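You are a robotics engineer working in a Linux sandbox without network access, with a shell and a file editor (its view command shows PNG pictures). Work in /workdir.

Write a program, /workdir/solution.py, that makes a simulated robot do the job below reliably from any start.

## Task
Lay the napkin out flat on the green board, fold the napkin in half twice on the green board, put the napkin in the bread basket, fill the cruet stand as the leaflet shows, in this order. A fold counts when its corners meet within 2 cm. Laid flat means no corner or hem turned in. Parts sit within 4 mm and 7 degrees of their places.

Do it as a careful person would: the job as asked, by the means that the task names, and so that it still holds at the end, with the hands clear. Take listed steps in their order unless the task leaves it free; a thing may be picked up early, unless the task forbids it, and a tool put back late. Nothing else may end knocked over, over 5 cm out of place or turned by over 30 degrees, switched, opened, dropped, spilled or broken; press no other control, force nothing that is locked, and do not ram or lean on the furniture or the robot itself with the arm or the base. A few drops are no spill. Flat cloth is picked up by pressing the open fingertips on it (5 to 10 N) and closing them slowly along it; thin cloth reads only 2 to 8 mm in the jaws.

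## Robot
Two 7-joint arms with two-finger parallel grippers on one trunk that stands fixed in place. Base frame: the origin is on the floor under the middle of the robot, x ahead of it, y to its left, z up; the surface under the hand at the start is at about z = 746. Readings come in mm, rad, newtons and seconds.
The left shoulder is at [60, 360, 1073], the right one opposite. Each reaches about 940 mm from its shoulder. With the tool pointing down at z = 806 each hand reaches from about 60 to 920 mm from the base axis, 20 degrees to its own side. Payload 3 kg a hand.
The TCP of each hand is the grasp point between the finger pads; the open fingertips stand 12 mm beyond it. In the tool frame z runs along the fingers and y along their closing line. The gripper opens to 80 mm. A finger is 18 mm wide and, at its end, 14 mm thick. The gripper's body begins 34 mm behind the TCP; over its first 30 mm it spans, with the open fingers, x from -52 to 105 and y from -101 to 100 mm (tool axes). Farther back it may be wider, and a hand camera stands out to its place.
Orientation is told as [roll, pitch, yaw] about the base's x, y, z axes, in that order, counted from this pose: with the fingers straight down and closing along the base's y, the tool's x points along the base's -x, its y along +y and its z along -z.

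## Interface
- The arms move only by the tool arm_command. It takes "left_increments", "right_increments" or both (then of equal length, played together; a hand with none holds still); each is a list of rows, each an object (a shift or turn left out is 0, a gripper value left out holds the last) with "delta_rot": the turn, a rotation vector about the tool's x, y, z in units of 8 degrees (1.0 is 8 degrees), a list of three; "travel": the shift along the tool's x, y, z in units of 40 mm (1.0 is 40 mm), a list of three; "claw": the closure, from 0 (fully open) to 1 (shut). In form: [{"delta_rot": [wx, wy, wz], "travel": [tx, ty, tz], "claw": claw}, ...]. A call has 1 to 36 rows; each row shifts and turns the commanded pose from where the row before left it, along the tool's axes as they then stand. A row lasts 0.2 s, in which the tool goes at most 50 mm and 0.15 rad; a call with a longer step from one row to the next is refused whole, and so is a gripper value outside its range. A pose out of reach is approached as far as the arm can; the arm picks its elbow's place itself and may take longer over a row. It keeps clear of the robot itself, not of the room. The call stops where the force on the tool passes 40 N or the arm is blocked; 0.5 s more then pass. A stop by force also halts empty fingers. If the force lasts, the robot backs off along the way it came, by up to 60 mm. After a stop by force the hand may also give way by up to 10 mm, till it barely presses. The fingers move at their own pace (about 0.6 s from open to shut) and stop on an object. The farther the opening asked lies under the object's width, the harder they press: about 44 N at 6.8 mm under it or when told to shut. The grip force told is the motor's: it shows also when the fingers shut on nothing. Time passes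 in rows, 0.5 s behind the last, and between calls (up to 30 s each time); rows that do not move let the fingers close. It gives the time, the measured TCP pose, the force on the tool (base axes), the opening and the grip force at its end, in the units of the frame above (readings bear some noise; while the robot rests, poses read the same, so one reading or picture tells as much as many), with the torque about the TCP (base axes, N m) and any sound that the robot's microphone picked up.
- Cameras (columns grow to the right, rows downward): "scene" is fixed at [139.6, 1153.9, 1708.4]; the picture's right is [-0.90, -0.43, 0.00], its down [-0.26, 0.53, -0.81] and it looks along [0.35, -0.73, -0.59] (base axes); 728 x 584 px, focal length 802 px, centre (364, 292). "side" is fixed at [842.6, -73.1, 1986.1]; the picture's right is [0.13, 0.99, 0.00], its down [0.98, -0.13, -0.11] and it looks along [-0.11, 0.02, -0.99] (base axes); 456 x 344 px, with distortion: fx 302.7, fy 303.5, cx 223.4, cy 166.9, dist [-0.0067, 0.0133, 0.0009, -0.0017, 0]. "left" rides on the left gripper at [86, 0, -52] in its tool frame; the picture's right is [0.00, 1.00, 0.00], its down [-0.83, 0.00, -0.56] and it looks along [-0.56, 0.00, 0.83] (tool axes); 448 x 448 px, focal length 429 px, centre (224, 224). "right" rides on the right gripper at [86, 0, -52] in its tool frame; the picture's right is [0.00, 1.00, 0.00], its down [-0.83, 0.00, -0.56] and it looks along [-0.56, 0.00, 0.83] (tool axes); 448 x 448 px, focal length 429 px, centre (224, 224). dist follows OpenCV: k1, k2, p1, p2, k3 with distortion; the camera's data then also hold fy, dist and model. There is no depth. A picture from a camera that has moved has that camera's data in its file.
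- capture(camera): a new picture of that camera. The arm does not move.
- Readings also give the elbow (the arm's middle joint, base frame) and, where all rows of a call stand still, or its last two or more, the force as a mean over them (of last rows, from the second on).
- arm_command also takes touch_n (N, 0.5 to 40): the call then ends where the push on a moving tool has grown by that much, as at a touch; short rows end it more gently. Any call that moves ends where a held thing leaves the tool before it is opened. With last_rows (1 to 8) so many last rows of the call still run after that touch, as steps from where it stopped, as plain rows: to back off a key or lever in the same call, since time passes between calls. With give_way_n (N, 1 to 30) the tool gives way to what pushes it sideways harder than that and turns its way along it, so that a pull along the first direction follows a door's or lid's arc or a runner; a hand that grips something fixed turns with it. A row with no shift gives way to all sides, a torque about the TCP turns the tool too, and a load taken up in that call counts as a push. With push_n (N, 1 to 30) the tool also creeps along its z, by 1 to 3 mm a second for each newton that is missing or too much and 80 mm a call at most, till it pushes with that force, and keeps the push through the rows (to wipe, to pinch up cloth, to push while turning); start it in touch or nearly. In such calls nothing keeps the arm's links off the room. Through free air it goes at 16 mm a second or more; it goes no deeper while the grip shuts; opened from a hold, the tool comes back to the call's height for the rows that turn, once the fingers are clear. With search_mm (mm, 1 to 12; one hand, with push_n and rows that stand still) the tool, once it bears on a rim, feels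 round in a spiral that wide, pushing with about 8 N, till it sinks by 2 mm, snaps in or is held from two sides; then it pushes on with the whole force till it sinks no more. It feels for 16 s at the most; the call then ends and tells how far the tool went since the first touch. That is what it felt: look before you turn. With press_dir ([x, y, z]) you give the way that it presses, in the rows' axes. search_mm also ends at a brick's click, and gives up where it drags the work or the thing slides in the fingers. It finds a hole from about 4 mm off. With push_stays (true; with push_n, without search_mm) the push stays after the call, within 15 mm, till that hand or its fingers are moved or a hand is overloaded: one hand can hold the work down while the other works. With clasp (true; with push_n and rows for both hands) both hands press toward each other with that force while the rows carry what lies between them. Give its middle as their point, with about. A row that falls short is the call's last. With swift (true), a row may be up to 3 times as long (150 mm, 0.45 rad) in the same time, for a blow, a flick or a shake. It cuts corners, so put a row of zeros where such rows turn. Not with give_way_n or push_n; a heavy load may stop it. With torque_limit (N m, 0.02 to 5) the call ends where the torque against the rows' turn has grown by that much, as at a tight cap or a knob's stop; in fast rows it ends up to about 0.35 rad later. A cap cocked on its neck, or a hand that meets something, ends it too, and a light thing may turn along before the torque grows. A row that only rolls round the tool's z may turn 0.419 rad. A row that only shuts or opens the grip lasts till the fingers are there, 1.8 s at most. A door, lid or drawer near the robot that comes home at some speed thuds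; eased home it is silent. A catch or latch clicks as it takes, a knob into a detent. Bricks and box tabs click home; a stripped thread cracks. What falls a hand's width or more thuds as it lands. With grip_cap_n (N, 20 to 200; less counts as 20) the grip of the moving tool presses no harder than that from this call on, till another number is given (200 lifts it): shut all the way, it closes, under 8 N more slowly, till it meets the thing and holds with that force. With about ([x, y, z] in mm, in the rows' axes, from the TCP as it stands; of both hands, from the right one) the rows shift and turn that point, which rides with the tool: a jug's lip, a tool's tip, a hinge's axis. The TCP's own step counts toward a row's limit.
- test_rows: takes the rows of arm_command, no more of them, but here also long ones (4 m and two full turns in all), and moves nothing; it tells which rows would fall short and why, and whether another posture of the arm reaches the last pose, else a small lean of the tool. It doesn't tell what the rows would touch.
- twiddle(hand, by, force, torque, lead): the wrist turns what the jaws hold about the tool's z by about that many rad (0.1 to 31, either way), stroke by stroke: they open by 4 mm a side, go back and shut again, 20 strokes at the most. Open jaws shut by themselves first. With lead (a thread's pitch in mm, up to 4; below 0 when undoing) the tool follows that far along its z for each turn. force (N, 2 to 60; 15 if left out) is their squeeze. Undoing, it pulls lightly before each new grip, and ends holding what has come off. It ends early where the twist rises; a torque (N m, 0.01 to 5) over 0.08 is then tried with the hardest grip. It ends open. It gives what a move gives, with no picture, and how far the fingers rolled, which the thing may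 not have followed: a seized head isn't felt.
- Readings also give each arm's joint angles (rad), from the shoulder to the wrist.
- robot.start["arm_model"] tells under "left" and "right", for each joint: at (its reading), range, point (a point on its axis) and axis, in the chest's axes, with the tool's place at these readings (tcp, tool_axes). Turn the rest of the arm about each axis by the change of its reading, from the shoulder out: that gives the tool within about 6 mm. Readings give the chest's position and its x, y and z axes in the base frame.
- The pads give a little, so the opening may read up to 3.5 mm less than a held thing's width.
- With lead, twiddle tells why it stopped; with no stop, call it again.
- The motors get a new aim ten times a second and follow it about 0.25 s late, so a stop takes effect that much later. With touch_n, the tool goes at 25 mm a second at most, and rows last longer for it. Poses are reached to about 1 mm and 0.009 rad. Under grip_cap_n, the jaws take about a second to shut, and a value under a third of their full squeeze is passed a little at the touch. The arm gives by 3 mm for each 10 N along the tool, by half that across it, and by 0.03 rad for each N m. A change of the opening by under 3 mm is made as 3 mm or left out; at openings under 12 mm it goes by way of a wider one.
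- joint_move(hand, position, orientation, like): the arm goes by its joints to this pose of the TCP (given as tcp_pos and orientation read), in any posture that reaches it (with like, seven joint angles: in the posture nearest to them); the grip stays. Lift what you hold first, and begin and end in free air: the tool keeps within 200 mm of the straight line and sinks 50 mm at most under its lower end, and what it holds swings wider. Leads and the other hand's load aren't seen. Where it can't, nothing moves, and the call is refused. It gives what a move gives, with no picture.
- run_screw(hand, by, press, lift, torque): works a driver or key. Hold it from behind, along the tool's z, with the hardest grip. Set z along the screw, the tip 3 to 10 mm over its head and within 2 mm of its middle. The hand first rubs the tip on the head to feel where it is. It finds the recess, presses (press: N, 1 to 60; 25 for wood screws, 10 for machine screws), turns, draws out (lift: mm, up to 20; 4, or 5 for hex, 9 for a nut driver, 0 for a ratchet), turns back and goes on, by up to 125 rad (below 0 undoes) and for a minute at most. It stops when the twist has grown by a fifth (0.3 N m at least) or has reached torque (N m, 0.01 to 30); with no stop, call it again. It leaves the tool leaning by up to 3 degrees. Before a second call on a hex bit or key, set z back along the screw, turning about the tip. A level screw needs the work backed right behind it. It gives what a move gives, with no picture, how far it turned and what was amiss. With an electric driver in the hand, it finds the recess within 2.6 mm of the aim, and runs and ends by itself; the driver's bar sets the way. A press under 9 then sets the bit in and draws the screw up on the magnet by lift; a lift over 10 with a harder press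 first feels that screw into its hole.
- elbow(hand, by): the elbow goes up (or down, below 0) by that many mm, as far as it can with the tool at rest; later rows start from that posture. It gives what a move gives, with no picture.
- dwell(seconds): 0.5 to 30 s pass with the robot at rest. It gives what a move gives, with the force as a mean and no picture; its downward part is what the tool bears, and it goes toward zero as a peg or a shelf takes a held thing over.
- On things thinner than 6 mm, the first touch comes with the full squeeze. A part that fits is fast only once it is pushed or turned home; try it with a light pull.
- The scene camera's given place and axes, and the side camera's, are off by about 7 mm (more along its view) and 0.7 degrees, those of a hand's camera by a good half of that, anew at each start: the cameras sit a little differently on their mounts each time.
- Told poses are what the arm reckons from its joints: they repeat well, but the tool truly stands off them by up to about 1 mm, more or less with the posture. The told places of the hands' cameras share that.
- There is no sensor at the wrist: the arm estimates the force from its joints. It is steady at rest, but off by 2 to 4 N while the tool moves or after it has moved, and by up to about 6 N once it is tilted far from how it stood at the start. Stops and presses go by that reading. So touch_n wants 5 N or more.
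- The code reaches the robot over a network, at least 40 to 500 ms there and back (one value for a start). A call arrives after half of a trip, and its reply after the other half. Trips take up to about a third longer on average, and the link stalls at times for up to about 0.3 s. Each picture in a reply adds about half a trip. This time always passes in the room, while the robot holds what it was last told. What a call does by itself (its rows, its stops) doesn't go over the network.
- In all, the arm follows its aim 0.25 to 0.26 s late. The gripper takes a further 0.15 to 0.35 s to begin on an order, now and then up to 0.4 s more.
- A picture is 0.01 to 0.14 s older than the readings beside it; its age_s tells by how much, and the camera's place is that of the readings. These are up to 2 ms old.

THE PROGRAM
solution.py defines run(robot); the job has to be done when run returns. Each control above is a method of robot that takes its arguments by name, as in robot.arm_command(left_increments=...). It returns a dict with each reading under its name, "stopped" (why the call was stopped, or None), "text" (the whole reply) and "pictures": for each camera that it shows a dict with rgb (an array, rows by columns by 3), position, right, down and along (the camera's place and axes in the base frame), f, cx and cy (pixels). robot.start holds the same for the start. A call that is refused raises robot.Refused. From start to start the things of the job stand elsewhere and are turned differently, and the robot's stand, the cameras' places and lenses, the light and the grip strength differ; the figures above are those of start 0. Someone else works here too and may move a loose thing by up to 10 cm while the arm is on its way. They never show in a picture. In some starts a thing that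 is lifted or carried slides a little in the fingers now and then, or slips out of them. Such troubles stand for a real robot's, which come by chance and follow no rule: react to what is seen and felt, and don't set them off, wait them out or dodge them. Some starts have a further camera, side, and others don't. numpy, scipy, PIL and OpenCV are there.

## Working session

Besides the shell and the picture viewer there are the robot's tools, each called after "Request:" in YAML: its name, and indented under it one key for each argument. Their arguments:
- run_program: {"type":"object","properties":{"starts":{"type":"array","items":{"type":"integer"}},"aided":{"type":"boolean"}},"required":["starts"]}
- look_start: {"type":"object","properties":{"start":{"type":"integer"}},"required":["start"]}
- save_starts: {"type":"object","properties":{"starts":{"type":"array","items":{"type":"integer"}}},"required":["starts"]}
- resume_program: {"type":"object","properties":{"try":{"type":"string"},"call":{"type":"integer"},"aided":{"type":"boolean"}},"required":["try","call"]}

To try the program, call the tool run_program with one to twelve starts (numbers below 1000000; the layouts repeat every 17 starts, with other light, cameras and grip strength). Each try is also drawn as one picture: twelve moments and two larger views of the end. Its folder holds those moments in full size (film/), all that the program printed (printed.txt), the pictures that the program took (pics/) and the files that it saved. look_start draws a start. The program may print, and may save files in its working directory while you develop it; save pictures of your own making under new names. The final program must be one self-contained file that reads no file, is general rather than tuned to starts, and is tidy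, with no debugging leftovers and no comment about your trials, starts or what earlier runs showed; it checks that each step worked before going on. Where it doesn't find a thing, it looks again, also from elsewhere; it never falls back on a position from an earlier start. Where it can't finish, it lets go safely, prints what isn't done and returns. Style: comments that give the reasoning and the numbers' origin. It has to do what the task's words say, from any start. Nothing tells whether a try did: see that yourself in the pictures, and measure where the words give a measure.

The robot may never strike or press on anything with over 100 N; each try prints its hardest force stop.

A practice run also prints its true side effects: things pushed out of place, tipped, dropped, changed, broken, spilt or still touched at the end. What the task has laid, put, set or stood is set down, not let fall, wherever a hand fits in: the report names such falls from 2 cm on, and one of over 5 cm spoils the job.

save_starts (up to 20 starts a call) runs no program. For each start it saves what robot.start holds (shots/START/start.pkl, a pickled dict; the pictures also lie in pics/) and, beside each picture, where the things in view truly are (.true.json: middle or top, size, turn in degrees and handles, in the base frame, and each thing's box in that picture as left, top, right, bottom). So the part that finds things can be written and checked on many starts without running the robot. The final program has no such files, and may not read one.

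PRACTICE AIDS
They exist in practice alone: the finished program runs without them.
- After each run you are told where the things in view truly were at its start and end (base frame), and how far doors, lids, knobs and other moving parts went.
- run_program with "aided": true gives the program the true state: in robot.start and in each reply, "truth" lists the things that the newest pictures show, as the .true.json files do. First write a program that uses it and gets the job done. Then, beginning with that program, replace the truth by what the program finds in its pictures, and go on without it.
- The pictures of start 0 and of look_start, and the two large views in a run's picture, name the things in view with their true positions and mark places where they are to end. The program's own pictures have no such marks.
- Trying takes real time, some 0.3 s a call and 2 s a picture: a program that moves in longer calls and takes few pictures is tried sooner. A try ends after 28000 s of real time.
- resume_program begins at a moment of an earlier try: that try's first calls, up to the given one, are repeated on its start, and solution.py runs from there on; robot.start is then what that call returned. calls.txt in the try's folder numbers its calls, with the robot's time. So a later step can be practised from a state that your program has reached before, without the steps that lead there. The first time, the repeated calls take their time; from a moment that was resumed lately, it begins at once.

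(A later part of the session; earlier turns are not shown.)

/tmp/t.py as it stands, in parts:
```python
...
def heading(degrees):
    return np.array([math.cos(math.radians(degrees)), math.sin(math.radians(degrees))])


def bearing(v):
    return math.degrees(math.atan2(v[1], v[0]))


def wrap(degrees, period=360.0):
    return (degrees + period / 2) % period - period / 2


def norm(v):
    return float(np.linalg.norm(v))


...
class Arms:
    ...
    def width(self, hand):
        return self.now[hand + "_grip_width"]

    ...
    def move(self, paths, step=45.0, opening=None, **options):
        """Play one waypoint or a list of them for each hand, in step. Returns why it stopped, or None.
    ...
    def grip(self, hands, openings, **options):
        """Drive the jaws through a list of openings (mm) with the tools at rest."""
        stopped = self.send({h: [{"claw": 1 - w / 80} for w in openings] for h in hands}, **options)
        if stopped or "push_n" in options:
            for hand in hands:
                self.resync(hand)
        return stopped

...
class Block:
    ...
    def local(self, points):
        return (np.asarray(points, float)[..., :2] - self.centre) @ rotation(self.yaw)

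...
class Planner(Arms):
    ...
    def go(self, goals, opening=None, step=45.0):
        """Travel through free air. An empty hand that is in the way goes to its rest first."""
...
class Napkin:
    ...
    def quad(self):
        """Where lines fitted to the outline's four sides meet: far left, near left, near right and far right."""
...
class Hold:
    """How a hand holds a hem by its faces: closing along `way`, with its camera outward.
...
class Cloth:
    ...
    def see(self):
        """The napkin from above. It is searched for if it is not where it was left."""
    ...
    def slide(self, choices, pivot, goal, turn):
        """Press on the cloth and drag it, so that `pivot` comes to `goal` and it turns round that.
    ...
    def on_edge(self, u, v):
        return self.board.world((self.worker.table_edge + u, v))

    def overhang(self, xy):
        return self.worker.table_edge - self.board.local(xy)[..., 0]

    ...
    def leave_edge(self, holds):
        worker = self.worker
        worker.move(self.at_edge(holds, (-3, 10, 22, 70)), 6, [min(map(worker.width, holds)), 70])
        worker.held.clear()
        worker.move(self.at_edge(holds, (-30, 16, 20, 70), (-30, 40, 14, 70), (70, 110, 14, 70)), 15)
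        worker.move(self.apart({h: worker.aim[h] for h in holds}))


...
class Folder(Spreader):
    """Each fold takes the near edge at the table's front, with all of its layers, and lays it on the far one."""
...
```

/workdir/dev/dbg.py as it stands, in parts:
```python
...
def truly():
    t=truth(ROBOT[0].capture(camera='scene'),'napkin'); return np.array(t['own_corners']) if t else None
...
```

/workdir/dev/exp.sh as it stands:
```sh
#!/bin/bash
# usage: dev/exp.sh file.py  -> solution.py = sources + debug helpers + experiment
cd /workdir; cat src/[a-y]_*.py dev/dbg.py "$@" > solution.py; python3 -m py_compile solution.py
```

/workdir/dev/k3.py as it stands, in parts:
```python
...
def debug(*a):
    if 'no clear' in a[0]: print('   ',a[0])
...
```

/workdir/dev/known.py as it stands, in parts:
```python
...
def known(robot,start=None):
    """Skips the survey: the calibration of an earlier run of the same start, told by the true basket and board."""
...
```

```bash
cd /workdir && cat dev/dbg.py | head -60; ls runs/108_start114 runs/107_start112; cat dev/known.py dev/use.py dev/arm0.py; cat dev/sum.py
```

```text
import pickle, time, os
def nap(r,tag=''):
    for t in r.get('truth',[]):
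        if t['name']=='napkin':
            print('   NAP',tag,np.array(t['own_corners']).astype(int).tolist(),t['lies_open'],t['top_z']); return np.array(t['own_corners'])
def truth(r,name):
    return next((t for t in r.get('truth',[]) if t['name']==name),None)
class Logged:
    def __init__(s,robot,verbose=True):
        s.r=robot; s.start=robot.start; s.Refused=robot.Refused; s.v=verbose; s.n=0; ARMM.extend([robot.start['arm_model']] if 'arm_model' in robot.start else [])
    def __getattr__(s,name):
        f=getattr(s.r,name)
        def call(**k):
            r=f(**k); s.n+=1; s.last=r
            if name=='arm_command' and s.v:
                hs=[h for h in HANDS if h+'_increments' in k]
                print('  #%d t=%.0f'%(s.n,r['time']),*['%s %s F%s w%.1f'%(h[0],r[h+'_tcp_pos'],r[h+'_ft_force'],r[h+'_grip_width']) for h in hs],{a:b for a,b in k.items() if 'incr' not in a} or '',(r['stopped'] or '')[:110])
            if name=='arm_command' and (r['stopped'] and 'as much as was asked' not in r['stopped'] or 'short' in r['text'] or 'reach' in r['text']):
                debug('  !!',s.n,(r['stopped'] or '').replace('(the readings are from after the stop)','').split(';')[0][11:],[l[:5]+l[l.find('(row'):][:60] for l in r['text'].split('\n') if 'out of reach' in l],'sw',[swivel(r,h) for h in HANDS])
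            return r
        return call

def _fmt(x):
    if isinstance(x,dict): return '{'+' '.join('%s:%s'%(k,_fmt(v)) for k,v in x.items())+'}'
    if isinstance(x,(np.ndarray,list,tuple)): return '['+' '.join(_fmt(v) for v in x)+']'
    if isinstance(x,(float,np.floating)): return ('%.2f'%x if abs(x)<3 else '%.1f'%x if abs(x)<30 else '%.0f'%x)
    return str(x)
LOG=[]
def debug(*a):
    line=' '.join(_fmt(x) for x in a); LOG.append(line)
    with open('debug.txt','a') as f: f.write(line+'\n')
OFFSET=np.zeros(2)
SNAP=[0]; ROBOT=[]
def snap(N,C=None):
    im=np.clip(N.plan.rgb*1.1,0,255).astype(np.uint8).copy(); o=N.plan.origin; I=lambda p:tuple(np.round(p-o).astype(int).tolist())
    if C is None: SNAP[0]+=1
    m=(360,360)
    if N.area:
        cv2.polylines(im,[(N.outline-o).round().astype(np.int32)],True,(0,255,255),1)
        m=np.clip(((N.outline.min(0)+N.outline.max(0))/2-o).astype(int),240,480)
    t=ROBOT and truth(ROBOT[0].last,'napkin')
    if t:
        for k in t['own_corners']: cv2.circle(im,I(N.plan.view.locate(N.plan.view.project(k),747)),5,(0,60,255),2)
        if C is None: debug('  snap',SNAP[0],'#%d'%ROBOT[0].n,t['lies_open'],np.array(t['own_corners']),t['top_z'])
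    cv2.imwrite('n%02d.png'%SNAP[0],im[m[1]-240:m[1]+240,m[0]-240:m[0]+240,::-1])

def wrist_of(r,h):
    M=ARMM[0][h]; q=np.array(r[h+'_joint angles'])-M['at']; p=np.array(M['point'][5],float)
    for j in (3,2,1,0): o=np.array(M['point'][j]); p=o+Rotation.from_rotvec(np.array(M['axis'][j])*q[j]).apply(p-o)
    return p+[0,0,1073.]
ARMM=[]
def swivel(r,h):
    if not ARMM: return 0
    a=unit(wrist_of(r,h)-SHOULDER[h]); e=np.array(r[h+'_elbow'])-SHOULDER[h]; side=unit(np.cross([0,0,1.],a)); up=np.cross(a,side)
    return round(math.degrees(math.atan2(e@side*OUTWARD[h],e@up)))
def truly():
    t=truth(ROBOT[0].capture(camera='scene'),'napkin'); return np.array(t['own_corners']) if t else None
def peek(): ROBOT[0].capture(camera='scene')
runs/107_start112:
calls.txt
debug.txt
film
film.png
n01.png
n02.png
n03.png
n04.png
n05.png
n06.png
n07.png
n08.png
n09.png
n10.png
n11.png
n12.png
n13.png
n14.png
n15.png
n16.png
n17.png
n18.png
pics
printed.txt
solution.py

runs/108_start114:
cal.pkl
calls.txt
debug.txt
film
film.png
n01.png
n02.png
n03.png
n04.png
n05.png
n06.png
n07.png
n08.png
n09.png
n10.png
n11.png
n12.png
n13.png
n14.png
n15.png
n16.png
n17.png
n18.png
pics
printed.txt
solution.py
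CAL={102: ([-4.06, 2.89, -0.22, -0.08, 0.23, 0.08, 2.38, 2.62, -8.41, -0.37, 0.13, 0.13], [644.36, 40.28, 0.09], [860.23, -349.65, 1.22], -244.5), 103: ([1.36, -0.85, -5.0, -0.41, 0.22, 0.01, -1.15, -0.36, 3.65, 0.06, 0.19, 0.02], [595.52, -10.31, -0.0], [825.22, -386.98, 10.47], -244.5), 104: ([-3.03, 2.46, 8.46, -0.03, -0.08, 0.23, -1.89, 1.16, 0.68, -0.21, 0.08, -0.13], [645.4, -59.59, -0.01], [865.4, -439.81, -9.75], -244.5), 105: ([1.43, 0.94, -8.29, 0.25, 0.12, 0.12, -0.11, 0.73, 4.98, -0.18, 0.17, -0.01], [644.66, 91.51, 0.06], [870.36, -299.04, 12.35], -244.3), 107: ([2.11, -2.29, -10.1, -0.04, 0.26, -0.24, -0.07, 2.17, 1.67, -0.37, -0.33, -0.06], [593.56, -59.97, -0.04], [841.55, -439.65, -10.57], -242.8), 108: ([-4.53, 1.85, -9.92, -0.26, -0.06, 0.01, 1.11, 2.77, -5.11, -0.22, 0.18, -0.02], [645.14, -59.0, 0.21], [895.26, -402.18, 10.49], -245.4), 110: ([1.43, 0.32, -5.76, -0.12, 0.08, -0.12, -0.99, -0.47, 1.77, -0.03, -0.08, -0.09], [695.5, -60.82, -0.17], [930.73, -409.42, -3.63], -244.6), 111: ([-3.01, 4.1, 10.03, -0.23, -0.18, -0.13, -1.75, 1.87, -2.6, -0.17, -0.06, 0.08], [544.2, 39.5, -0.07], [759.1, -321.29, -3.58], -243.0), 112: ([0.83, -3.1, -0.06, -0.38, -0.19, 0.07, 1.36, -1.28, -0.63, 0.24, -0.3, -0.34], [495.01, -10.45, -0.01], [742.58, -356.92, 19.98], -244.7), 113: ([2.82, -0.11, -1.67, 0.22, 0.01, 0.05, -3.05, -2.11, -2.19, -0.28, -0.33, -0.01], [593.43, 40.81, 0.04], [824.89, -307.44, -10.19], -242.8), 98: ([-4.27, 1.95, 5.37, -0.2, -0.3, -0.4, -3.3, 1.31, -0.88, 0.05, -0.14, 0.37], [594.8, 90.55, 0.03], [823.96, -302.69, 12.96], -244.0), 100: ([4.12, 2.22, 7.38, -0.02, 0.24, 0.02, 3.19, 1.6, -7.15, 0.1, 0.09, -0.06], [594.1, -9.7, 0.03], [872.27, -368.77, -10.19], -243.1)}
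def known(robot,start=None):
    """Skips the survey: the calibration of an earlier run of the same start, told by the true basket and board."""
    if 'arm_model' not in robot.start: ARMM.append(pickle.loads(ARM0))
    robot=Logged(robot,0); ROBOT.append(robot); A=Worker(robot)
    if start is None:
        T={t['name']:t for t in reversed(robot.start['truth'])}; g=lambda n:np.array(T[n].get('top') or T[n].get('centre') or T[n].get('middle'))[:2]
        start=min(CAL,key=lambda s:norm(g('green board')-CAL[s][1][:2])+norm(g('bread basket')-CAL[s][2][:2]))
    m,c,b,e=CAL[start]; A.mounts={'left':np.array(m[:6]),'right':np.array(m[6:])}
    A.board=Block(c[:2],c[2],(205,210),746); A.table_edge=e; A.basket=Basket(b[:2],b[2],(123,123),782); A.keep_to_board()
    return robot,A
# dev/use.py 103 105 ... : picks the calibrations that known() may choose from
import pickle,sys
a=pickle.load(open('dev/cal_all.pkl','rb')); s=open('dev/known.py').read().split('\n')
s[0]='CAL='+repr({int(k):a[int(k)] for k in sys.argv[1:]}); open('dev/known.py','w').write('\n'.join(s))
ARM0= b'\x80\x04\x95\xad\x06\x00\x00\x00\x00\x00\x00}\x94(\x8c\x04left\x94}\x94(\x8c\x02at\x94]\x94(G?\xb7\x0e,\x12\xad\x81\xaeG?i\xb9\x0e\xa9\xe6\xee\xb7G?\\\xac\x081&\xe9yG@\x00\xa3\xa7\xda\xa4\xfc\xa4G\x00\x00\x00\x00\x00\x00\x00\x00G?\xf0\xef\x15a\x91\x14\x90G?\xb7\x97$tS\x8e\xf3e\x8c\x05range\x94]\x94(]\x94(G\xc0\x06\xe6\x12\x83\x90B\xd9G@\x06\xe6\x12\x83\x90B\xd9e]\x94(G\xbf\xfb\xa5e\x7f\xb6\x99\x85G?\xfb\xa5e\x7f\xb6\x99\x85e]\x94(G\xc0\x06\xe6\x12\x83\x90B\xd9G@\x06\xe6\x12\x83\x90B\xd9e]\x94(G?\xba\xce\xee\x0f<\xb3\xe5G@\x08K\x82\x7f\xa1\xa0\xcfe]\x94(G\xc0\x06\xe6\x12\x83\x90B\xd9G@\x06\xe6\x12\x83\x90B\xd9e]\x94(G\xbf\xe2nC\xaay\xbb\xaeG@\x08\xfe=\x1c\xc1\x00\xe7e]\x94(G\xc0\r.\x92O"}\x03G@\x00\x9d\x92\xb7\xfe\x08\xafee\x8c\x05point\x94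]\x94(]\x94(G@N\x00\x00\x00\x00\x00\x00G@v\x80\x00\x00\x00\x00\x00G\x00\x00\x00\x00\x00\x00\x00\x00e]\x94(G@N\x00\x00\x00\x00\x00\x00G@v\x80\x00\x00\x00\x00\x00G\x00\x00\x00\x00\x00\x00\x00\x00e]\x94(G@N\x80\x00\x00\x00\x00\x00G@v~fffffG@s\xc0\x00\x00\x00\x00\x00e]\x94(G@a\xe333333G@v\x04\xcc\xcc\xcc\xcc\xcdG@s\xbb33333e]\x94(G@\x80%\x99\x99\x99\x99\x9aG@s\xe0\x00\x00\x00\x00\x00G@h\xec\xcc\xcc\xcc\xcc\xcde]\x94(G@\x80%\x99\x99\x99\x99\x9aG@s\xe0\x00\x00\x00\x00\x00G@h\xec\xcc\xcc\xcc\xcc\xcde]\x94(G@\x82\xe333333G@s^fffffG@W \x00\x00\x00\x00\x00ee\x8c\x04axis\x94]\x94(]\x94(G\x00\x00\x00\x00\x00\x00\x00\x00G\x00\x00\x00\x00\x00\x00\x00\x00G\xbf\xf0\x00\x00\x00\x00\x00\x00e]\x94(G?\xb7\x03\xaf\xb7\xe9\x0f\xf9G?\xef\xdei\xadB\xc3\xcaG\x00\x00\x00\x00\x00\x00\x00\x00e]\x94(G\xbfie+\xd3\xc3a\x13G?3\xa9*0U2aG\xbf\xf0\x00\x00\x00\x00\x00\x00e]\x94(G?\xb7y\xa6\xb5\x0b\x0f(G?\xef\xdd\x97\xf6+j\xe8G\x00\x00\x00\x00\x00\x00\x00\x00e]\x94(G\xbf\xeb\xc6\xa7\xef\x9d\xb2-G?\xb4tS\x8e\xf3MjG?\xdf]\xccc\xf1A e]\x94(G?\xb7s\x18\xfcPH\x17G?\xef\xdd\x97\xf6+j\xe8G\x00\x00\x00\x00\x00\x00\x00\x00e]\x94(G\xbf*6\xe2\xeb\x1cC-G?\x1a6\xe2\xeb\x1cC-G?\xf0\x00\x00\x00\x00\x00\x00ee\x8c\x06slides\x94]\x94(\x89\x89\x89\x89\x89\x89\x89e\x8c\x03tcp\x94]\x94(G@\x82\xe333333G@s^fffffG\xc0\x1e\x00\x00\x00\x00\x00\x00e\x8c\ttool_axes\x94]\x94(]\x94(G\xbf\xf0\x00\x00\x00\x00\x00\x00G\xbf3\xa9*0U2aG\xbf*6\xe2\xeb\x1cC-e]\x94(G\xbf3\xa9*0U2aG?\xf0\x00\x00\x00\x00\x00\x00G\xbf\x1a6\xe2\xeb\x1cC-e]\x94(G?*6\xe2\xeb\x1cC-G\xbf\x1a6\xe2\xeb\x1cC-G\xbf\xf0\x00\x00\x00\x00\x00\x00eeu\x8c\x05right\x94}\x94(h\x03]\x94(G?\xd4T`\xaad\xc2\xf8G\xbf\xa9\xbc\xfdK\xf0\x99[G?\xbe\x84\x8b\xeb[-MG@\x00\xdc\xd5\xf9\x9c8\xb0G?y\xb9\x0e\xa9\xe6\xee\xb7G?\xf1Ws\x18\xfcPHG?\xdb\xc4\xda\x90\x03\xee\xa2eh\x05]\x94(]\x94(G\xc0\x06\xe6\x12\x83\x90B\xd9G@\x06\xe6\x12\x83\x90B\xd9e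]\x94(G\xbf\xfb\xa5e\x7f\xb6\x99\x85G?\xfb\xa5e\x7f\xb6\x99\x85e]\x94(G\xc0\x06\xe6\x12\x83\x90B\xd9G@\x06\xe6\x12\x83\x90B\xd9e]\x94(G?\xba\xce\xee\x0f<\xb3\xe5G@\x08K\x82\x7f\xa1\xa0\xcfe]\x94(G\xc0\x06\xe6\x12\x83\x90B\xd9G@\x06\xe6\x12\x83\x90B\xd9e]\x94(G\xbf\xe2nC\xaay\xbb\xaeG@\x08\xfe=\x1c\xc1\x00\xe7e]\x94(G\xc0\r.\x92O"}\x03G@\x00\x9d\x92\xb7\xfe\x08\xafeeh\x0e]\x94(]\x94(G@N\x00\x00\x00\x00\x00\x00G\xc0v\x80\x00\x00\x00\x00\x00G\x00\x00\x00\x00\x00\x00\x00\x00e]\x94(G@N\x00\x00\x00\x00\x00\x00G\xc0v\x80\x00\x00\x00\x00\x00G\x00\x00\x00\x00\x00\x00\x00\x00e]\x94(G@Fs33333G\xc0v\xd0\x00\x00\x00\x00\x00G@s\xb9\x99\x99\x99\x99\x9ae]\x94(G@]\xe6fffffG\xc0t\xa1\x99\x99\x99\x99\x9aG@s\xfb33333e]\x94(G@|\xe4\xcc\xcc\xcc\xcc\xcdG\xc0eY\x99\x99\x99\x99\x9aG@j\x9c\xcc\xcc\xcc\xcc\xcde]\x94(G@|\xe4\xcc\xcc\xcc\xcc\xcdG\xc0eY\x99\x99\x99\x99\x9aG@j\x9c\xcc\xcc\xcc\xcc\xcde]\x94(G@\x80\xf1\x99\x99\x99\x99\x9aG\xc0`\xbc\xcc\xcc\xcc\xcc\xcdG@Zy\x99\x99\x99\x99\x9aeeh\x17]\x94(]\x94(G\x00\x00\x00\x00\x00\x00\x00\x00G\x00\x00\x00\x00\x00\x00\x00\x00G?\xf0\x00\x00\x00\x00\x00\x00e]\x94(G\xbf\xd3\xfc\xb9#\xa2\x9cxG?\xeeffffffG\x00\x00\x00\x00\x00\x00\x00\x00e]\x94(G\xbf\xa8y=\xd9\x7fb\xb7G\xbf\x90\x13\xa9*0U2G?\xef\xf5Y\xb3\xd0|\x85e]\x94(G\xbf\xdb\x10\xcb)^\x9e\x1bG?\xec\xff\x97$tS\x8fG\xbfx\x93t\xbcj~\xfae]\x94(G?\xe9\xa9\xfb\xe7l\x8bDG?\xd7\xc1\xbd\xa5\x11\x9c\xe0G\xbf\xdd\xf3\xb6E\xa1\xca\xc1e]\x94(G\xbf\xda\xe4\x8e\x8aq\xdejG?\xed\tk\xb9\x8c~(G\xbf:6\xe2\xeb\x1cC-e]\x94(G?*6\xe2\xeb\x1cC-G\xbf3\xa9*0U2aG\xbf\xf0\x00\x00\x00\x00\x00\x00eeh ]\x94(\x89\x89\x89\x89\x89\x89\x89eh"]\x94(G@\x80\xf1\x99\x99\x99\x99\x9aG\xc0`\xbc\xcc\xcc\xcc\xcc\xcdG@\x17\x99\x99\x99\x99\x99\x9aeh$]\x94(]\x94(G\xbf\xf0\x00\x00\x00\x00\x00\x00G?3\xa9*0U2aG\xbf*6\xe2\xeb\x1cC-e]\x94(G?3\xa9*0U2aG?\xf0\x00\x00\x00\x00\x00\x00G\xbf3\xa9*0U2ae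]\x94(G?*6\xe2\xeb\x1cC-G\xbf3\xa9*0U2aG\xbf\xf0\x00\x00\x00\x00\x00\x00eeuu.'
import sys,glob,re
for d in sorted(glob.glob('runs/%s_*'%sys.argv[1])):
    out=[]
    for l in open(d+'/debug.txt'):
        w=l.split()
        if not w: continue
        if w[0]=='t':
            m=re.match(r't (\S+) area (\S+)',l); out.append('%s:a%s'%(m[1],m[2][1:] if m[2][0]=='0' else m[2]))
        elif w[0]=='pinch': out.append('P'+('' if float(w[-1])>0.5 else 'x'))
        elif w[0]=='catch': out.append('c' if w[1]=='True' else 'C')
        elif w[0]=='width' and float(w[1])<=0.5: out[-1]+='x'
        elif w[0]=='lay': out.append('L%s/%s'%(w[1],w[2]))
        elif w[0]=='smooth': out.append('sm')
        elif w[0]=='slide': out.append('s')
        elif w[0]=='scoop': out.append('SC'+('' if w[1]=='None' else '!'))
        elif w[0]=='moved': out.append('FOLD')
        elif w[0]=='play': out.append('<play!>')
        elif w[0]=='!!': out.append('!!')
        elif w[0] in('SERVED','FILLED','GIVEUP'): out.append(' '.join(w[:2]))
        elif w[0]=='in' and w[1]=='basket': out.append('see')
        elif w[0]=='basket' and w[1]=='plans': out.append('BASKET')
    print(d[5:],' '.join(out)); print()
```

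```bash
cd /workdir && for r in 107_start112 106_start78 103_start112 100_start78; do echo == $r; grep -E "^(edge|scoop|hem \[|SERVED|GIVEUP)" runs/$r/debug.txt | cut -c1-150; done; echo; grep -h "^edge" runs/108_*/debug.txt; python dev/sum.py 108
```

```text
== 107_start112
hem [334 [356 -213] [627 -184]] 0 0
hem [332 [311 84] [367 -176]] 0 0.75
scoop None [0.00 1.70] [0.43 20.0] [[0.50 2.71 -1.85 0.47] [-0.24 2.88 -1.38 0.47]]
hem [321 [278 -219] [536 -212]] 1 1.75
hem [-58 -77] [-177 -23.1] -3.3 shown [-58 -77]
hem [19.9 13.7] [-261 -39] -1.08 shown [9.6 6.5]
scoop None [2.10 1.70] [0.79 20.0] [[-0.10 2.69 -1.86 0.29] [0.01 2.86 -1.36 0.52]]
hem [-313 -140] [-18.4 124] 91 shown [-313 -140]
hem [18.9 19.0] [-264 7.6] 0.03 shown [11.7 13.6]
scoop None [2.30 1.90] [-5.7 -2.31] [[0.99 2.73 -2.03 0.73] [0.17 2.68 -1.97 0.35]]
scoop None [0.00] [0.00] [[0.60 2.71 -1.87 0.52]]
scoop None [0.00] [0.00] [[0.53 2.69 -1.84 0.48]]
GIVEUP Late()
== 106_start78
hem [310 [481 99] [410 -140]] 0 0
scoop stopped in row 4 (left hand): the force on the tool passed its limit at 40 N (the readings are from after the stop); the commanded pose is now t
GIVEUP Late()
== 103_start112
edge -245 [-0.20 -0.10 -0.70] stopped in row 9 (right hand): the force on the tool changed by as much as was asked; the commanded pose now lies on the
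hem [326 [603 117] [361 13.9]] 0 0
hem [325 [324 97] [308 -165]] 0 0.75
scoop None [2.30 0.00] [0.42 20.0] [[-0.08 2.69 -1.84 0.30] [0.01 2.87 -1.40 0.52]]
hem [317 [246 77] [242 -176]] 1 1.75
hem [327 [295 83] [289 -180]] 1 2.25
scoop None [1.70 2.30] [0.42 20.0] [[-0.05 2.69 -1.83 0.31] [-0.48 2.88 -1.32 0.40]]
hem [333 [593 110] [325 80]] -1 3.2
hem [322 [321 102] [294 -155]] -1 4.0
scoop None [1.70 1.70] [0.42 20.0] [[-0.38 2.67 -1.85 0.21] [0.47 2.85 -1.47 0.63]]
hem [-68 -68] [-177 -39] -0.01 shown [-68 -68]
hem [18.8 15.5] [-262 -38] -0.58 shown [11.3 11.3]
scoop None [1.70 1.70] [0.22 20.0] [[0.31 2.70 -1.86 0.42] [0.02 2.85 -1.40 0.52]]
hem [-319 -151] [-9.7 136] 88 shown [-319 -151]
hem [22.6 18.8] [-265 8.3] -1.33 shown [14.8 19.8]
scoop None [2.30 2.30] [-4.6 -3.4] [[0.74 2.69 -2.01 0.55] [0.81 2.72 -1.96 0.59]]
scoop None [2.90] [0.00] [[0.57 2.70 -1.83 0.50]]
SERVED 722 #318
== 100_start78
hem [290 [321 21.2] [370 -197]] 0 0
scoop None [1.80 1.80] [0.52 20.0] [[0.38 2.71 -1.85 0.43] [-0.11 2.79 -1.23 0.51]]
hem [336 [589 109] [319 107]] -1 1
hem [-60 -36] [-194 -20.0] 4.4
hem [15.7 13.4] [-257 -38] -0.41
scoop None [1.80 1.80] [0.00 20.0] [[0.03 2.69 -1.83 0.33] [0.13 2.85 -1.40 0.55]]
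hem [-321 -156] [-3.8 136] 91
hem [23.3 24.8] [-266 11.1] 0.51
hem [22.1 21.9] [-264 9.7] -0.05
scoop None [2.80 2.00] [-4.8 -3.2] [[1.01 2.73 -2.01 0.75] [0.37 2.69 -1.99 0.41]]
scoop None [3.5] [0.00] [[0.56 2.71 -1.85 0.50]]
SERVED 433

edge -243 [-2.20 0.20 -1.40] stopped in row 10 (right hand): the force on the tool changed by as much as was asked; the commanded pose now lies on the row's line, as far along as the tool got
edge -244 [-1.80 -0.40 1.10] stopped in row 10 (right hand): the force on the tool changed by as much as was asked; the commanded pose now lies on the row's line, as far along as the tool got
edge -243 [-0.10 -0.50 -0.50] stopped in row 10 (right hand): the force on the tool changed by as much as was asked; the commanded pose now lies on the row's line, as far along as the tool got
edge -243 [-1.60 -0.10 2.50] stopped in row 10 (right hand): the force on the tool changed by as much as was asked; the commanded pose now lies on the row's line, as far along as the tool got
edge -244 [-1.00 0.30 -0.10] stopped in row 9 (right hand): the force on the tool changed by as much as was asked; the commanded pose now lies on the row's line, as far along as the tool got
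edge -244 [-4.4 -0.90 -0.50] stopped in row 10 (right hand): the force on the tool changed by as much as was asked; the commanded pose now lies on the row's line, as far along as the tool got
edge -243 [-1.10 0.50 0.20] stopped in row 9 (right hand): the force on the tool changed by as much as was asked; the commanded pose now lies on the row's line, as far along as the tool got
edge -245 [0.70 0.30 0.60] stopped in row 9 (right hand): the force on the tool changed by as much as was asked; the commanded pose now lies on the row's line, as far along as the tool got
edge -244 [-1.70 -0.10 0.90] stopped in row 10 (right hand): the force on the tool changed by as much as was asked; the commanded pose now lies on the row's line, as far along as the tool got
edge -246 [-0.70 0.00 -0.50] stopped in row 8 (right hand): the force on the tool changed by as much as was asked; the commanded pose now lies on the row's line, as far along as the tool got
edge -244 [-0.50 -0.80 0.00] stopped in row 10 (right hand): the force on the tool changed by as much as was asked; the commanded pose now lies on the row's line, as far along as the tool got
108_start114 116:a.32 P c L245/-1 228:a.61 s 256:a.62 s SC L262/1 328:a.99 s SC FOLD s s SC FOLD s see s see SC see s see s see SC see s see s see SC BASKET see SERVED 750 FILLED 1266

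108_start115 116:a.35 P c L259/-1 216:a.35 P c c c c C L309/-1 555:a.64 s 580:a.63 s SC 625:a.62 s 647:a.62 s SC 691:a.62 s 714:a.63 s SC 758:a.62 P c C L260/-1 932:a.43 Px <play!> 954:a.44 P c L256/-1 GIVEUP Late() GIVEUP Late()

108_start116 113:a.32 P c L291/-1 216:a.50 s 244:a.54 s SC L265/1 317:a.98 sm 335:a.99 s SC FOLD s SC FOLD 486:a.26 P c Cx Cx C L302/-1 722:a.70 s 749:a.75 s SC L258/1 !! <play!> 818:a.98 sm 838:a.98 sm 856:a.98 s SC L263/-1 917:a1.00 s 938:a1.01 s SC FOLD s s GIVEUP Late() FILLED 1397

108_start117 106:a.32 Px <play!> 128:a.32 P cx cx c L262/-1 303:a.56 s SC L222/-1 360:a.98 s SC L272/1 430:a1.01 s SC FOLD s SC FOLD s see SC BASKET see SERVED 633 FILLED 898

108_start118 101:a.26 P c L296/-1 186:a.51 Px <play!> 213:a.52 P c Cx C L288/-1 383:a.73 s SC L261/1 466:a1.00 s SC FOLD s SC FOLD s see SC BASKET see SERVED 654 FILLED 906

108_start119 105:a.27 P c C L236/-1 252:a.75 s SC L236/-1 311:a1.00 s SC FOLD s SC FOLD s see s see SC BASKET see SERVED 534 FILLED 803

108_start120 115:a.36 P c L275/-1 220:a.70 s SC L259/1 290:a.99 s SC FOLD s s SC FOLD s see SC BASKET see SERVED 562 FILLED 846

108_start121 103:a.37 P c L252/-1 197:a.40 P c !! <play!> <play!> 280:a.29 P c c c c C 546:a.24 P c L256/-1 637:a.45 P c L277/-1 729:a.56 s SC L253/1 787:a.95 s SC L259/-1 852:a.98 sm 869:a.99 s SC FOLD 933:a.49 P c C L255/-1 GIVEUP Late() !! !! !! GIVEUP Late()

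108_start122 102:a.21 P c C L275/-1 234:a.81 s 258:a.83 s 283:a.83 s 310:a.88 s SC L257/1 389:a1.00 s SC FOLD s s SC FOLD s see SC BASKET see SERVED 604 !! !! FILLED 1009

108_start123 104:a.29 P c L290/-1 195:a.55 s 220:a.57 s SC L192/-1 272:a.73 s 307:a.69 s SC L203/-1 369:a.80 s 403:a.85 P c L265/-1 488:a.48 s s 506:a.48 s 530:a.49 s SC L216/-1 582:a.86 s 608:a.87 s SC L263/1 667:a.99 sm 690:a1.00 s SC s s s SC s 851:a.97 s 887:a.98 s 915:a.98 s SC !! <play!> 959:a.67 s SC L278/-1 1013:a.71 s SC L260/1 GIVEUP Late() FILLED 1352

108_start124 102:a.35 P c L262/-1 189:a.69 s SC L261/1 249:a1.00 s SC FOLD s SC FOLD s see s see SC BASKET see SERVED 462 FILLED 709
Traceback (most recent call last):
  File "/workdir/dev/sum.py", line 4, in <module>
    for l in open(d+'/debug.txt'):
             ~~~~^^^^^^^^^^^^^^^^
FileNotFoundError: [Errno 2] No such file or directory: 'runs/108_start125/debug.txt'
```

```bash
cd /workdir && tail -22 runs/107_start112/debug.txt | cut -c1-200; grep -n "scoop\|snap" runs/108_start114/debug.txt | cut -c1-130 | tail -16; sed -n 1,166p src/a_motion.py | grep -n "def move" -A45
```

```text
slide [489 5.5] [343 -70] 135 [[489 5.5]]
basket [743 -357] 19.9 [123 123]
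  snap 13 #209 0.26 [[230 -77 739] [232 -82 743] [226 -78 740] [232 -68 740]] 762
in basket [-276 404] [170 168 165 170] 0.14
scoop None [0.00] [0.00] [[0.60 2.71 -1.87 0.52]]
  snap 14 #222 0.26 [[255 -79 741] [259 -85 747] [251 -79 741] [257 -70 742]] 763
in basket [-252 397] [172 166 165 170] 0.15
slide [371 -70] [381 -70] -4.3 [[371 -70]]
basket [743 -357] 20.0 [123 123]
  snap 15 #233 0.27 [[263 -70 744] [266 -76 751] [259 -70 746] [265 -61 746]] 763
in basket [-242 395] [168 167 170 170] 0.17
slide [380 -69] [342 -70] 0.16 [[380 -69]]
basket [743 -357] 20.0 [123 123]
  snap 16 #244 0.27 [[228 -70 737] [230 -76 742] [223 -71 739] [230 -61 739]] 763
in basket [-277 406] [170 168 165 169] 0.16
scoop None [0.00] [0.00] [[0.53 2.69 -1.84 0.48]]
  snap 17 #257 0.26 [[252 -70 741] [256 -78 746] [249 -70 741] [254 -62 742]] 763
in basket [-254 397] [166 166 170 170] 0.17
slide [369 -70] [382 -70] 0.01 [[369 -70]]
basket [743 -357] 20.0 [123 123]
  snap 18 #268 0.27 [[264 -69 745] [268 -77 751] [261 -70 748] [267 -61 747]] 763
GIVEUP Late()
47:  snap 7 #164 0.49 [[604 88 750] [282 86 732] [284 85 729] [610 84 749]] 756
50:  snap 8 #172 0.50 [[605 90 750] [283 85 733] [284 84 730] [611 85 749]] 756
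52:scoop None [2.50 2.50] [-4.0 -4.0] [[0.55 2.67 -2.09 0.69] [0.19 2.65 -2.14 0.56]]
57:  snap 9 #194 0.26 [[614 85 749] [621 86 751] [617 86 752] [619 80 748]] 761
62:  snap 10 #206 0.27 [[282 -30 743] [277 -26.0 745] [280 -30 745] [282 -23.0 742]] 760
66:  snap 11 #217 0.27 [[271 -21.0 738] [265 -17.0 739] [268 -21.0 740] [271 -15.0 735]] 760
68:scoop None [4.8] [0.00] [[0.40 2.52 -1.69 0.46]]
69:  snap 12 #230 0.26 [[270 -21.0 718] [263 -19.0 721] [264 -23.0 723] [275 -16.0 712]] 760
73:  snap 13 #241 0.26 [[305 -18.0 741] [302 -16.0 742] [303 -20.0 742] [304 -14.0 741]] 760
77:  snap 14 #252 0.27 [[272 -17.0 737] [269 -15.0 737] [270 -18.0 738] [271 -13.0 734]] 760
79:scoop None [4.5] [0.00] [[-0.09 2.52 -1.60 0.27]]
80:  snap 15 #264 0.26 [[270 -12.0 727] [265 -12.0 730] [264 -15.0 731] [272 -10.0 726]] 760
84:  snap 16 #275 0.26 [[307 -15.0 741] [304 -16.0 741] [304 -18.0 742] [307 -14.0 741]] 760
88:  snap 17 #286 0.26 [[273 -15.0 739] [270 -15.0 740] [270 -18.0 740] [273 -14.0 738]] 760
90:scoop None [4.2] [0.00] [[0.12 2.52 -1.66 0.34]]
92:  snap 18 #301 0.27 [[770 -201 747] [766 -200 750] [764 -203 750] [769 -202 747]] 758
115:    def move(self, paths, step=45.0, opening=None, **options):
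116-        """Play one waypoint or a list of them for each hand, in step. Returns why it stopped, or None.
117-
118-        The opening is one value, or a list with one for the start and one for each waypoint."""
119-        paths = {h: np.vstack([self.aim[h], p]) for h, p in paths.items()}
120-        legs = np.array([np.diff(p, axis=0) for p in paths.values()])
121-        turn = np.abs(legs[..., 3]) + np.linalg.norm(legs[..., 4:], axis=-1)
122-        # A row may turn 8.6 degrees; slow moves turn more slowly too.
123-        cost = np.maximum(np.linalg.norm(legs[..., :3], axis=-1) / step, turn / min(8.0, 2 + step / 5)).max(0)
124-        if np.all(np.abs(legs[..., [0, 1, 2, 4, 5]]) < 1e-6) and step >= 45:
125-            cost = turn.max(0) / 22
126-        stations = np.r_[0, np.cumsum(np.maximum(cost, 1e-6))]
127-        times = np.linspace(0, stations[-1], math.ceil(stations[-1] - 1e-9) + 1)
128-        # The jaws follow their orders about 0.3 s later than the arm does, so they get them a row and a half sooner.
129-        claws = [{}] * len(times) if opening is None else [
130-            {"claw": 1 - w / 80} for w in np.interp(times + 1.5, stations, np.broadcast_to(opening, len(stations)))]
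131-        tracks, rows = {}, {}
132-        for hand, path in paths.items():
133-            track = blend(path, np.interp(times, stations, np.arange(len(path))))
134-            frames = axes(track)
135-            back = frames[:-1].transpose(0, 2, 1)
136-            shifts = np.einsum("nij,nj->ni", back, np.diff(track[:, :3], axis=0)) / 40
137-            turns = Rotation.from_matrix(back @ frames[1:]).as_rotvec(degrees=True) / 8
138-            tracks[hand] = track
139-            rows[hand] = [{"travel": s.tolist(), "delta_rot": t.tolist(), **c} for s, t, c in zip(shifts, turns, claws[1:])]
140-        for first in range(0, len(times) - 1, 36):
141-            stopped = self.send({h: r[first:first + 36] for h, r in rows.items()}, **options)
142-            for hand, track in tracks.items():
143-                self.aim[hand] = track[min(first + 36, len(times) - 1)]
144-                miss = self.at(hand) - self.aim[hand]
145-                if norm(miss[:3]) > 12 or norm(miss[3:]) > 4:
146-                    stopped = stopped or f"the {hand} hand fell short by {norm(miss[:3]):.0f} mm"
147-            for hand in tracks:
148-                miss = self.at(hand) - self.aim[hand]
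149-                if stopped or "push_n" in options:
150-                    self.resync(hand)
151-                elif norm(self.force(hand)) < 4.5 and (norm(miss[:3]) > 1.6 or norm(miss[3:]) > 0.8):
152-                    self.aim[hand] = self.at(hand)
153-            if stopped:
154-                return stopped
155-        return None
156-
157-    def grip(self, hands, openings, **options):
158-        """Drive the jaws through a list of openings (mm) with the tools at rest."""
159-        stopped = self.send({h: [{"claw": 1 - w / 80} for w in openings] for h in hands}, **options)
160-        if stopped or "push_n" in options:
```

```bash
cd /workdir && cp -r src src_bak_109b && python dev/use.py 112 && cat > dev/v1.py <<'E'
def run(robot):
    robot,A=known(robot,112); C=Folder(A); W=A
    C.place=np.array([343.,-70.])
    V={'diag':(((-32,-19.5,21,79),(-15,-19.5,21,79)),((-9,-9,29,79),(-3,6,29,79))),
       'diag2':(((-32,-19.5,21,79),(-13,-19.5,21,79)),((-11,-9,29,79),(-8,6,33,79),(-3,6,33,79))),
       'base':(((-32,-19.5,21,79),(-3.5,-19.5,21,79)),((-3,-9,29,79),(-3,6,29,79)))}
    packet=C.see()
    for name in os.environ.get('V','diag diag2').split():
        for _ in range(3):
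            middle=packet.quad.mean(0); tip=min(packet.quad,key=lambda c:c[0]); reach=norm(tip-middle); turn=wrap(C.board.yaw+180-bearing(tip-middle))
            if abs(C.overhang(tip)-24)<5: break
            C.slide([{'right':middle}],middle,C.on_edge(reach-26,-60),turn); packet=C.see()
        debug('VARIANT',name,C.overhang(tip))
        holds={'right':Hold('right',heading(C.board.yaw),C.on_edge(0,C.board.local(tip)[1]))}; holds['right'].aside=0.0
        along=functools.partial(C.at_edge,holds)
        W.go({h:p[0] for h,p in along((70,110,22,79)).items()},79); W.move(along((-32,35,22,79)),25)
        W.move(along(*V[name][0]),10); debug(' in',truly())
        W.move(along(*V[name][1]),5); debug(' up',truly())
        W.move(along((1,6,22,0)),3,[79,0]); W.grip(['right'],[0]*4,grip_cap_n=20); debug(' width',W.width('right'),truly())
        C.leave_edge(holds); packet=C.see()
        middle=packet.quad.mean(0); C.slide([{'right':middle}],middle,C.on_edge(reach+15,-60),0); packet=C.see()
E
dev/exp.sh dev/known.py dev/arm0.py dev/v1.py
```

```text
(no output)
```

Request:
resume_program:
  try: "107_start112"
  call: 209
  aided: true

```text
start 112: the program ran to its end; ended at 553 s after 59 calls; force stops 0; side effects: none; picture: runs/110_start112/film.png
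truly, at the start (base frame, mm): napkin middle [404.0, -351.0, 756.0], its own corners [[445.0, -323.0, 741.0], [507.0, -377.0, 742.0], [435.0, -461.0, 741.0], [297.0, -278.0, 741.0]], 28% lying open; green board top [495.0, -10.0, 746.0], turned 90.0 degrees; bread basket top [742.0, -357.0, 745.0], turned -70.0 degrees; cruet stand middle [601.0, 306.0, 796.0], turned 109.0 degrees; oil cruet middle [494.0, 487.0, 810.0], turned 157.0 degrees; chilli oil bottle middle [312.0, 235.0, 789.0], turned -155.0 degrees; vinegar cruet middle [318.0, 295.0, 810.0], turned -21.0 degrees; salt shaker middle [368.0, 222.0, 773.0], turned 136.0 degrees; toothpick holder middle [398.0, 298.0, 771.0], turned -5.0 degrees; pepper shaker middle [375.0, 361.0, 773.0], turned -111.0 degrees; cruet stand leaflet middle [807.0, 253.0, 873.0], turned -88.0 degrees; bread basket middle [742.0, -357.0, 760.0], turned -70.0 degrees
truly, at the end (base frame, mm): napkin middle [373.0, -69.0, 749.0], its own corners [[267.0, -72.0, 746.0], [270.0, -78.0, 751.0], [267.0, -72.0, 748.0], [270.0, -63.0, 747.0]], 26% lying open; green board top [495.0, -10.0, 746.0], turned 90.0 degrees; bread basket top [742.0, -357.0, 745.0], turned -70.0 degrees; cruet stand middle [601.0, 306.0, 796.0], turned 109.0 degrees; oil cruet middle [494.0, 487.0, 810.0], turned 157.0 degrees; chilli oil bottle middle [312.0, 235.0, 789.0], turned -155.0 degrees; vinegar cruet middle [318.0, 295.0, 810.0], turned -21.0 degrees; salt shaker middle [368.0, 222.0, 773.0], turned 136.0 degrees; toothpick holder middle [398.0, 298.0, 771.0], turned -5.0 degrees; pepper shaker middle [375.0, 361.0, 773.0], turned -111.0 degrees
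```

```bash
cd /workdir; cat runs/110_start112/debug.txt | cut -c1-170
```

```text
  snap 1 #3 0.26 [[230 -77 739] [232 -82 743] [226 -78 740] [232 -68 740]] 762
VARIANT diag 20.1
 in [[237 -79 738] [240 -85 743] [233 -80 739] [239 -70 740]]
 up [[243 -79 755] [242 -85 759] [239 -80 762] [243 -70 756]]
 width 2.90 [[250 -79 749] [245 -83 761] [244 -82 762] [248 -70 754]]
  snap 2 #19 0.26 [[232 -82 740] [229 -87 745] [226 -82 743] [233 -72 741]] 763
slide [340 -72] [382 -70] 0 [[340 -72]]
  snap 3 #27 0.26 [[270 -80 746] [269 -86 750] [267 -81 748] [273 -71 747]] 763
slide [380 -69] [341 -70] -5.8 [[380 -69]]
  snap 4 #35 0.27 [[233 -69 740] [231 -74 745] [229 -69 743] [236 -60 741]] 762
VARIANT diag2 21.0
 in [[244 -70 740] [244 -75 746] [241 -70 741] [248 -61 741]]
 up [[244 -70 741] [246 -76 750] [248 -70 748] [248 -61 741]]
 width 0.00 [[244 -70 741] [247 -75 743] [244 -70 742] [248 -61 741]]
  snap 5 #51 0.26 [[244 -70 741] [247 -75 743] [244 -70 742] [248 -61 741]] 763
slide [355 -68] [380 -70] 0 [[355 -68]]
  snap 6 #59 0.26 [[267 -72 746] [270 -78 751] [267 -72 748] [270 -63 747]] 763
```

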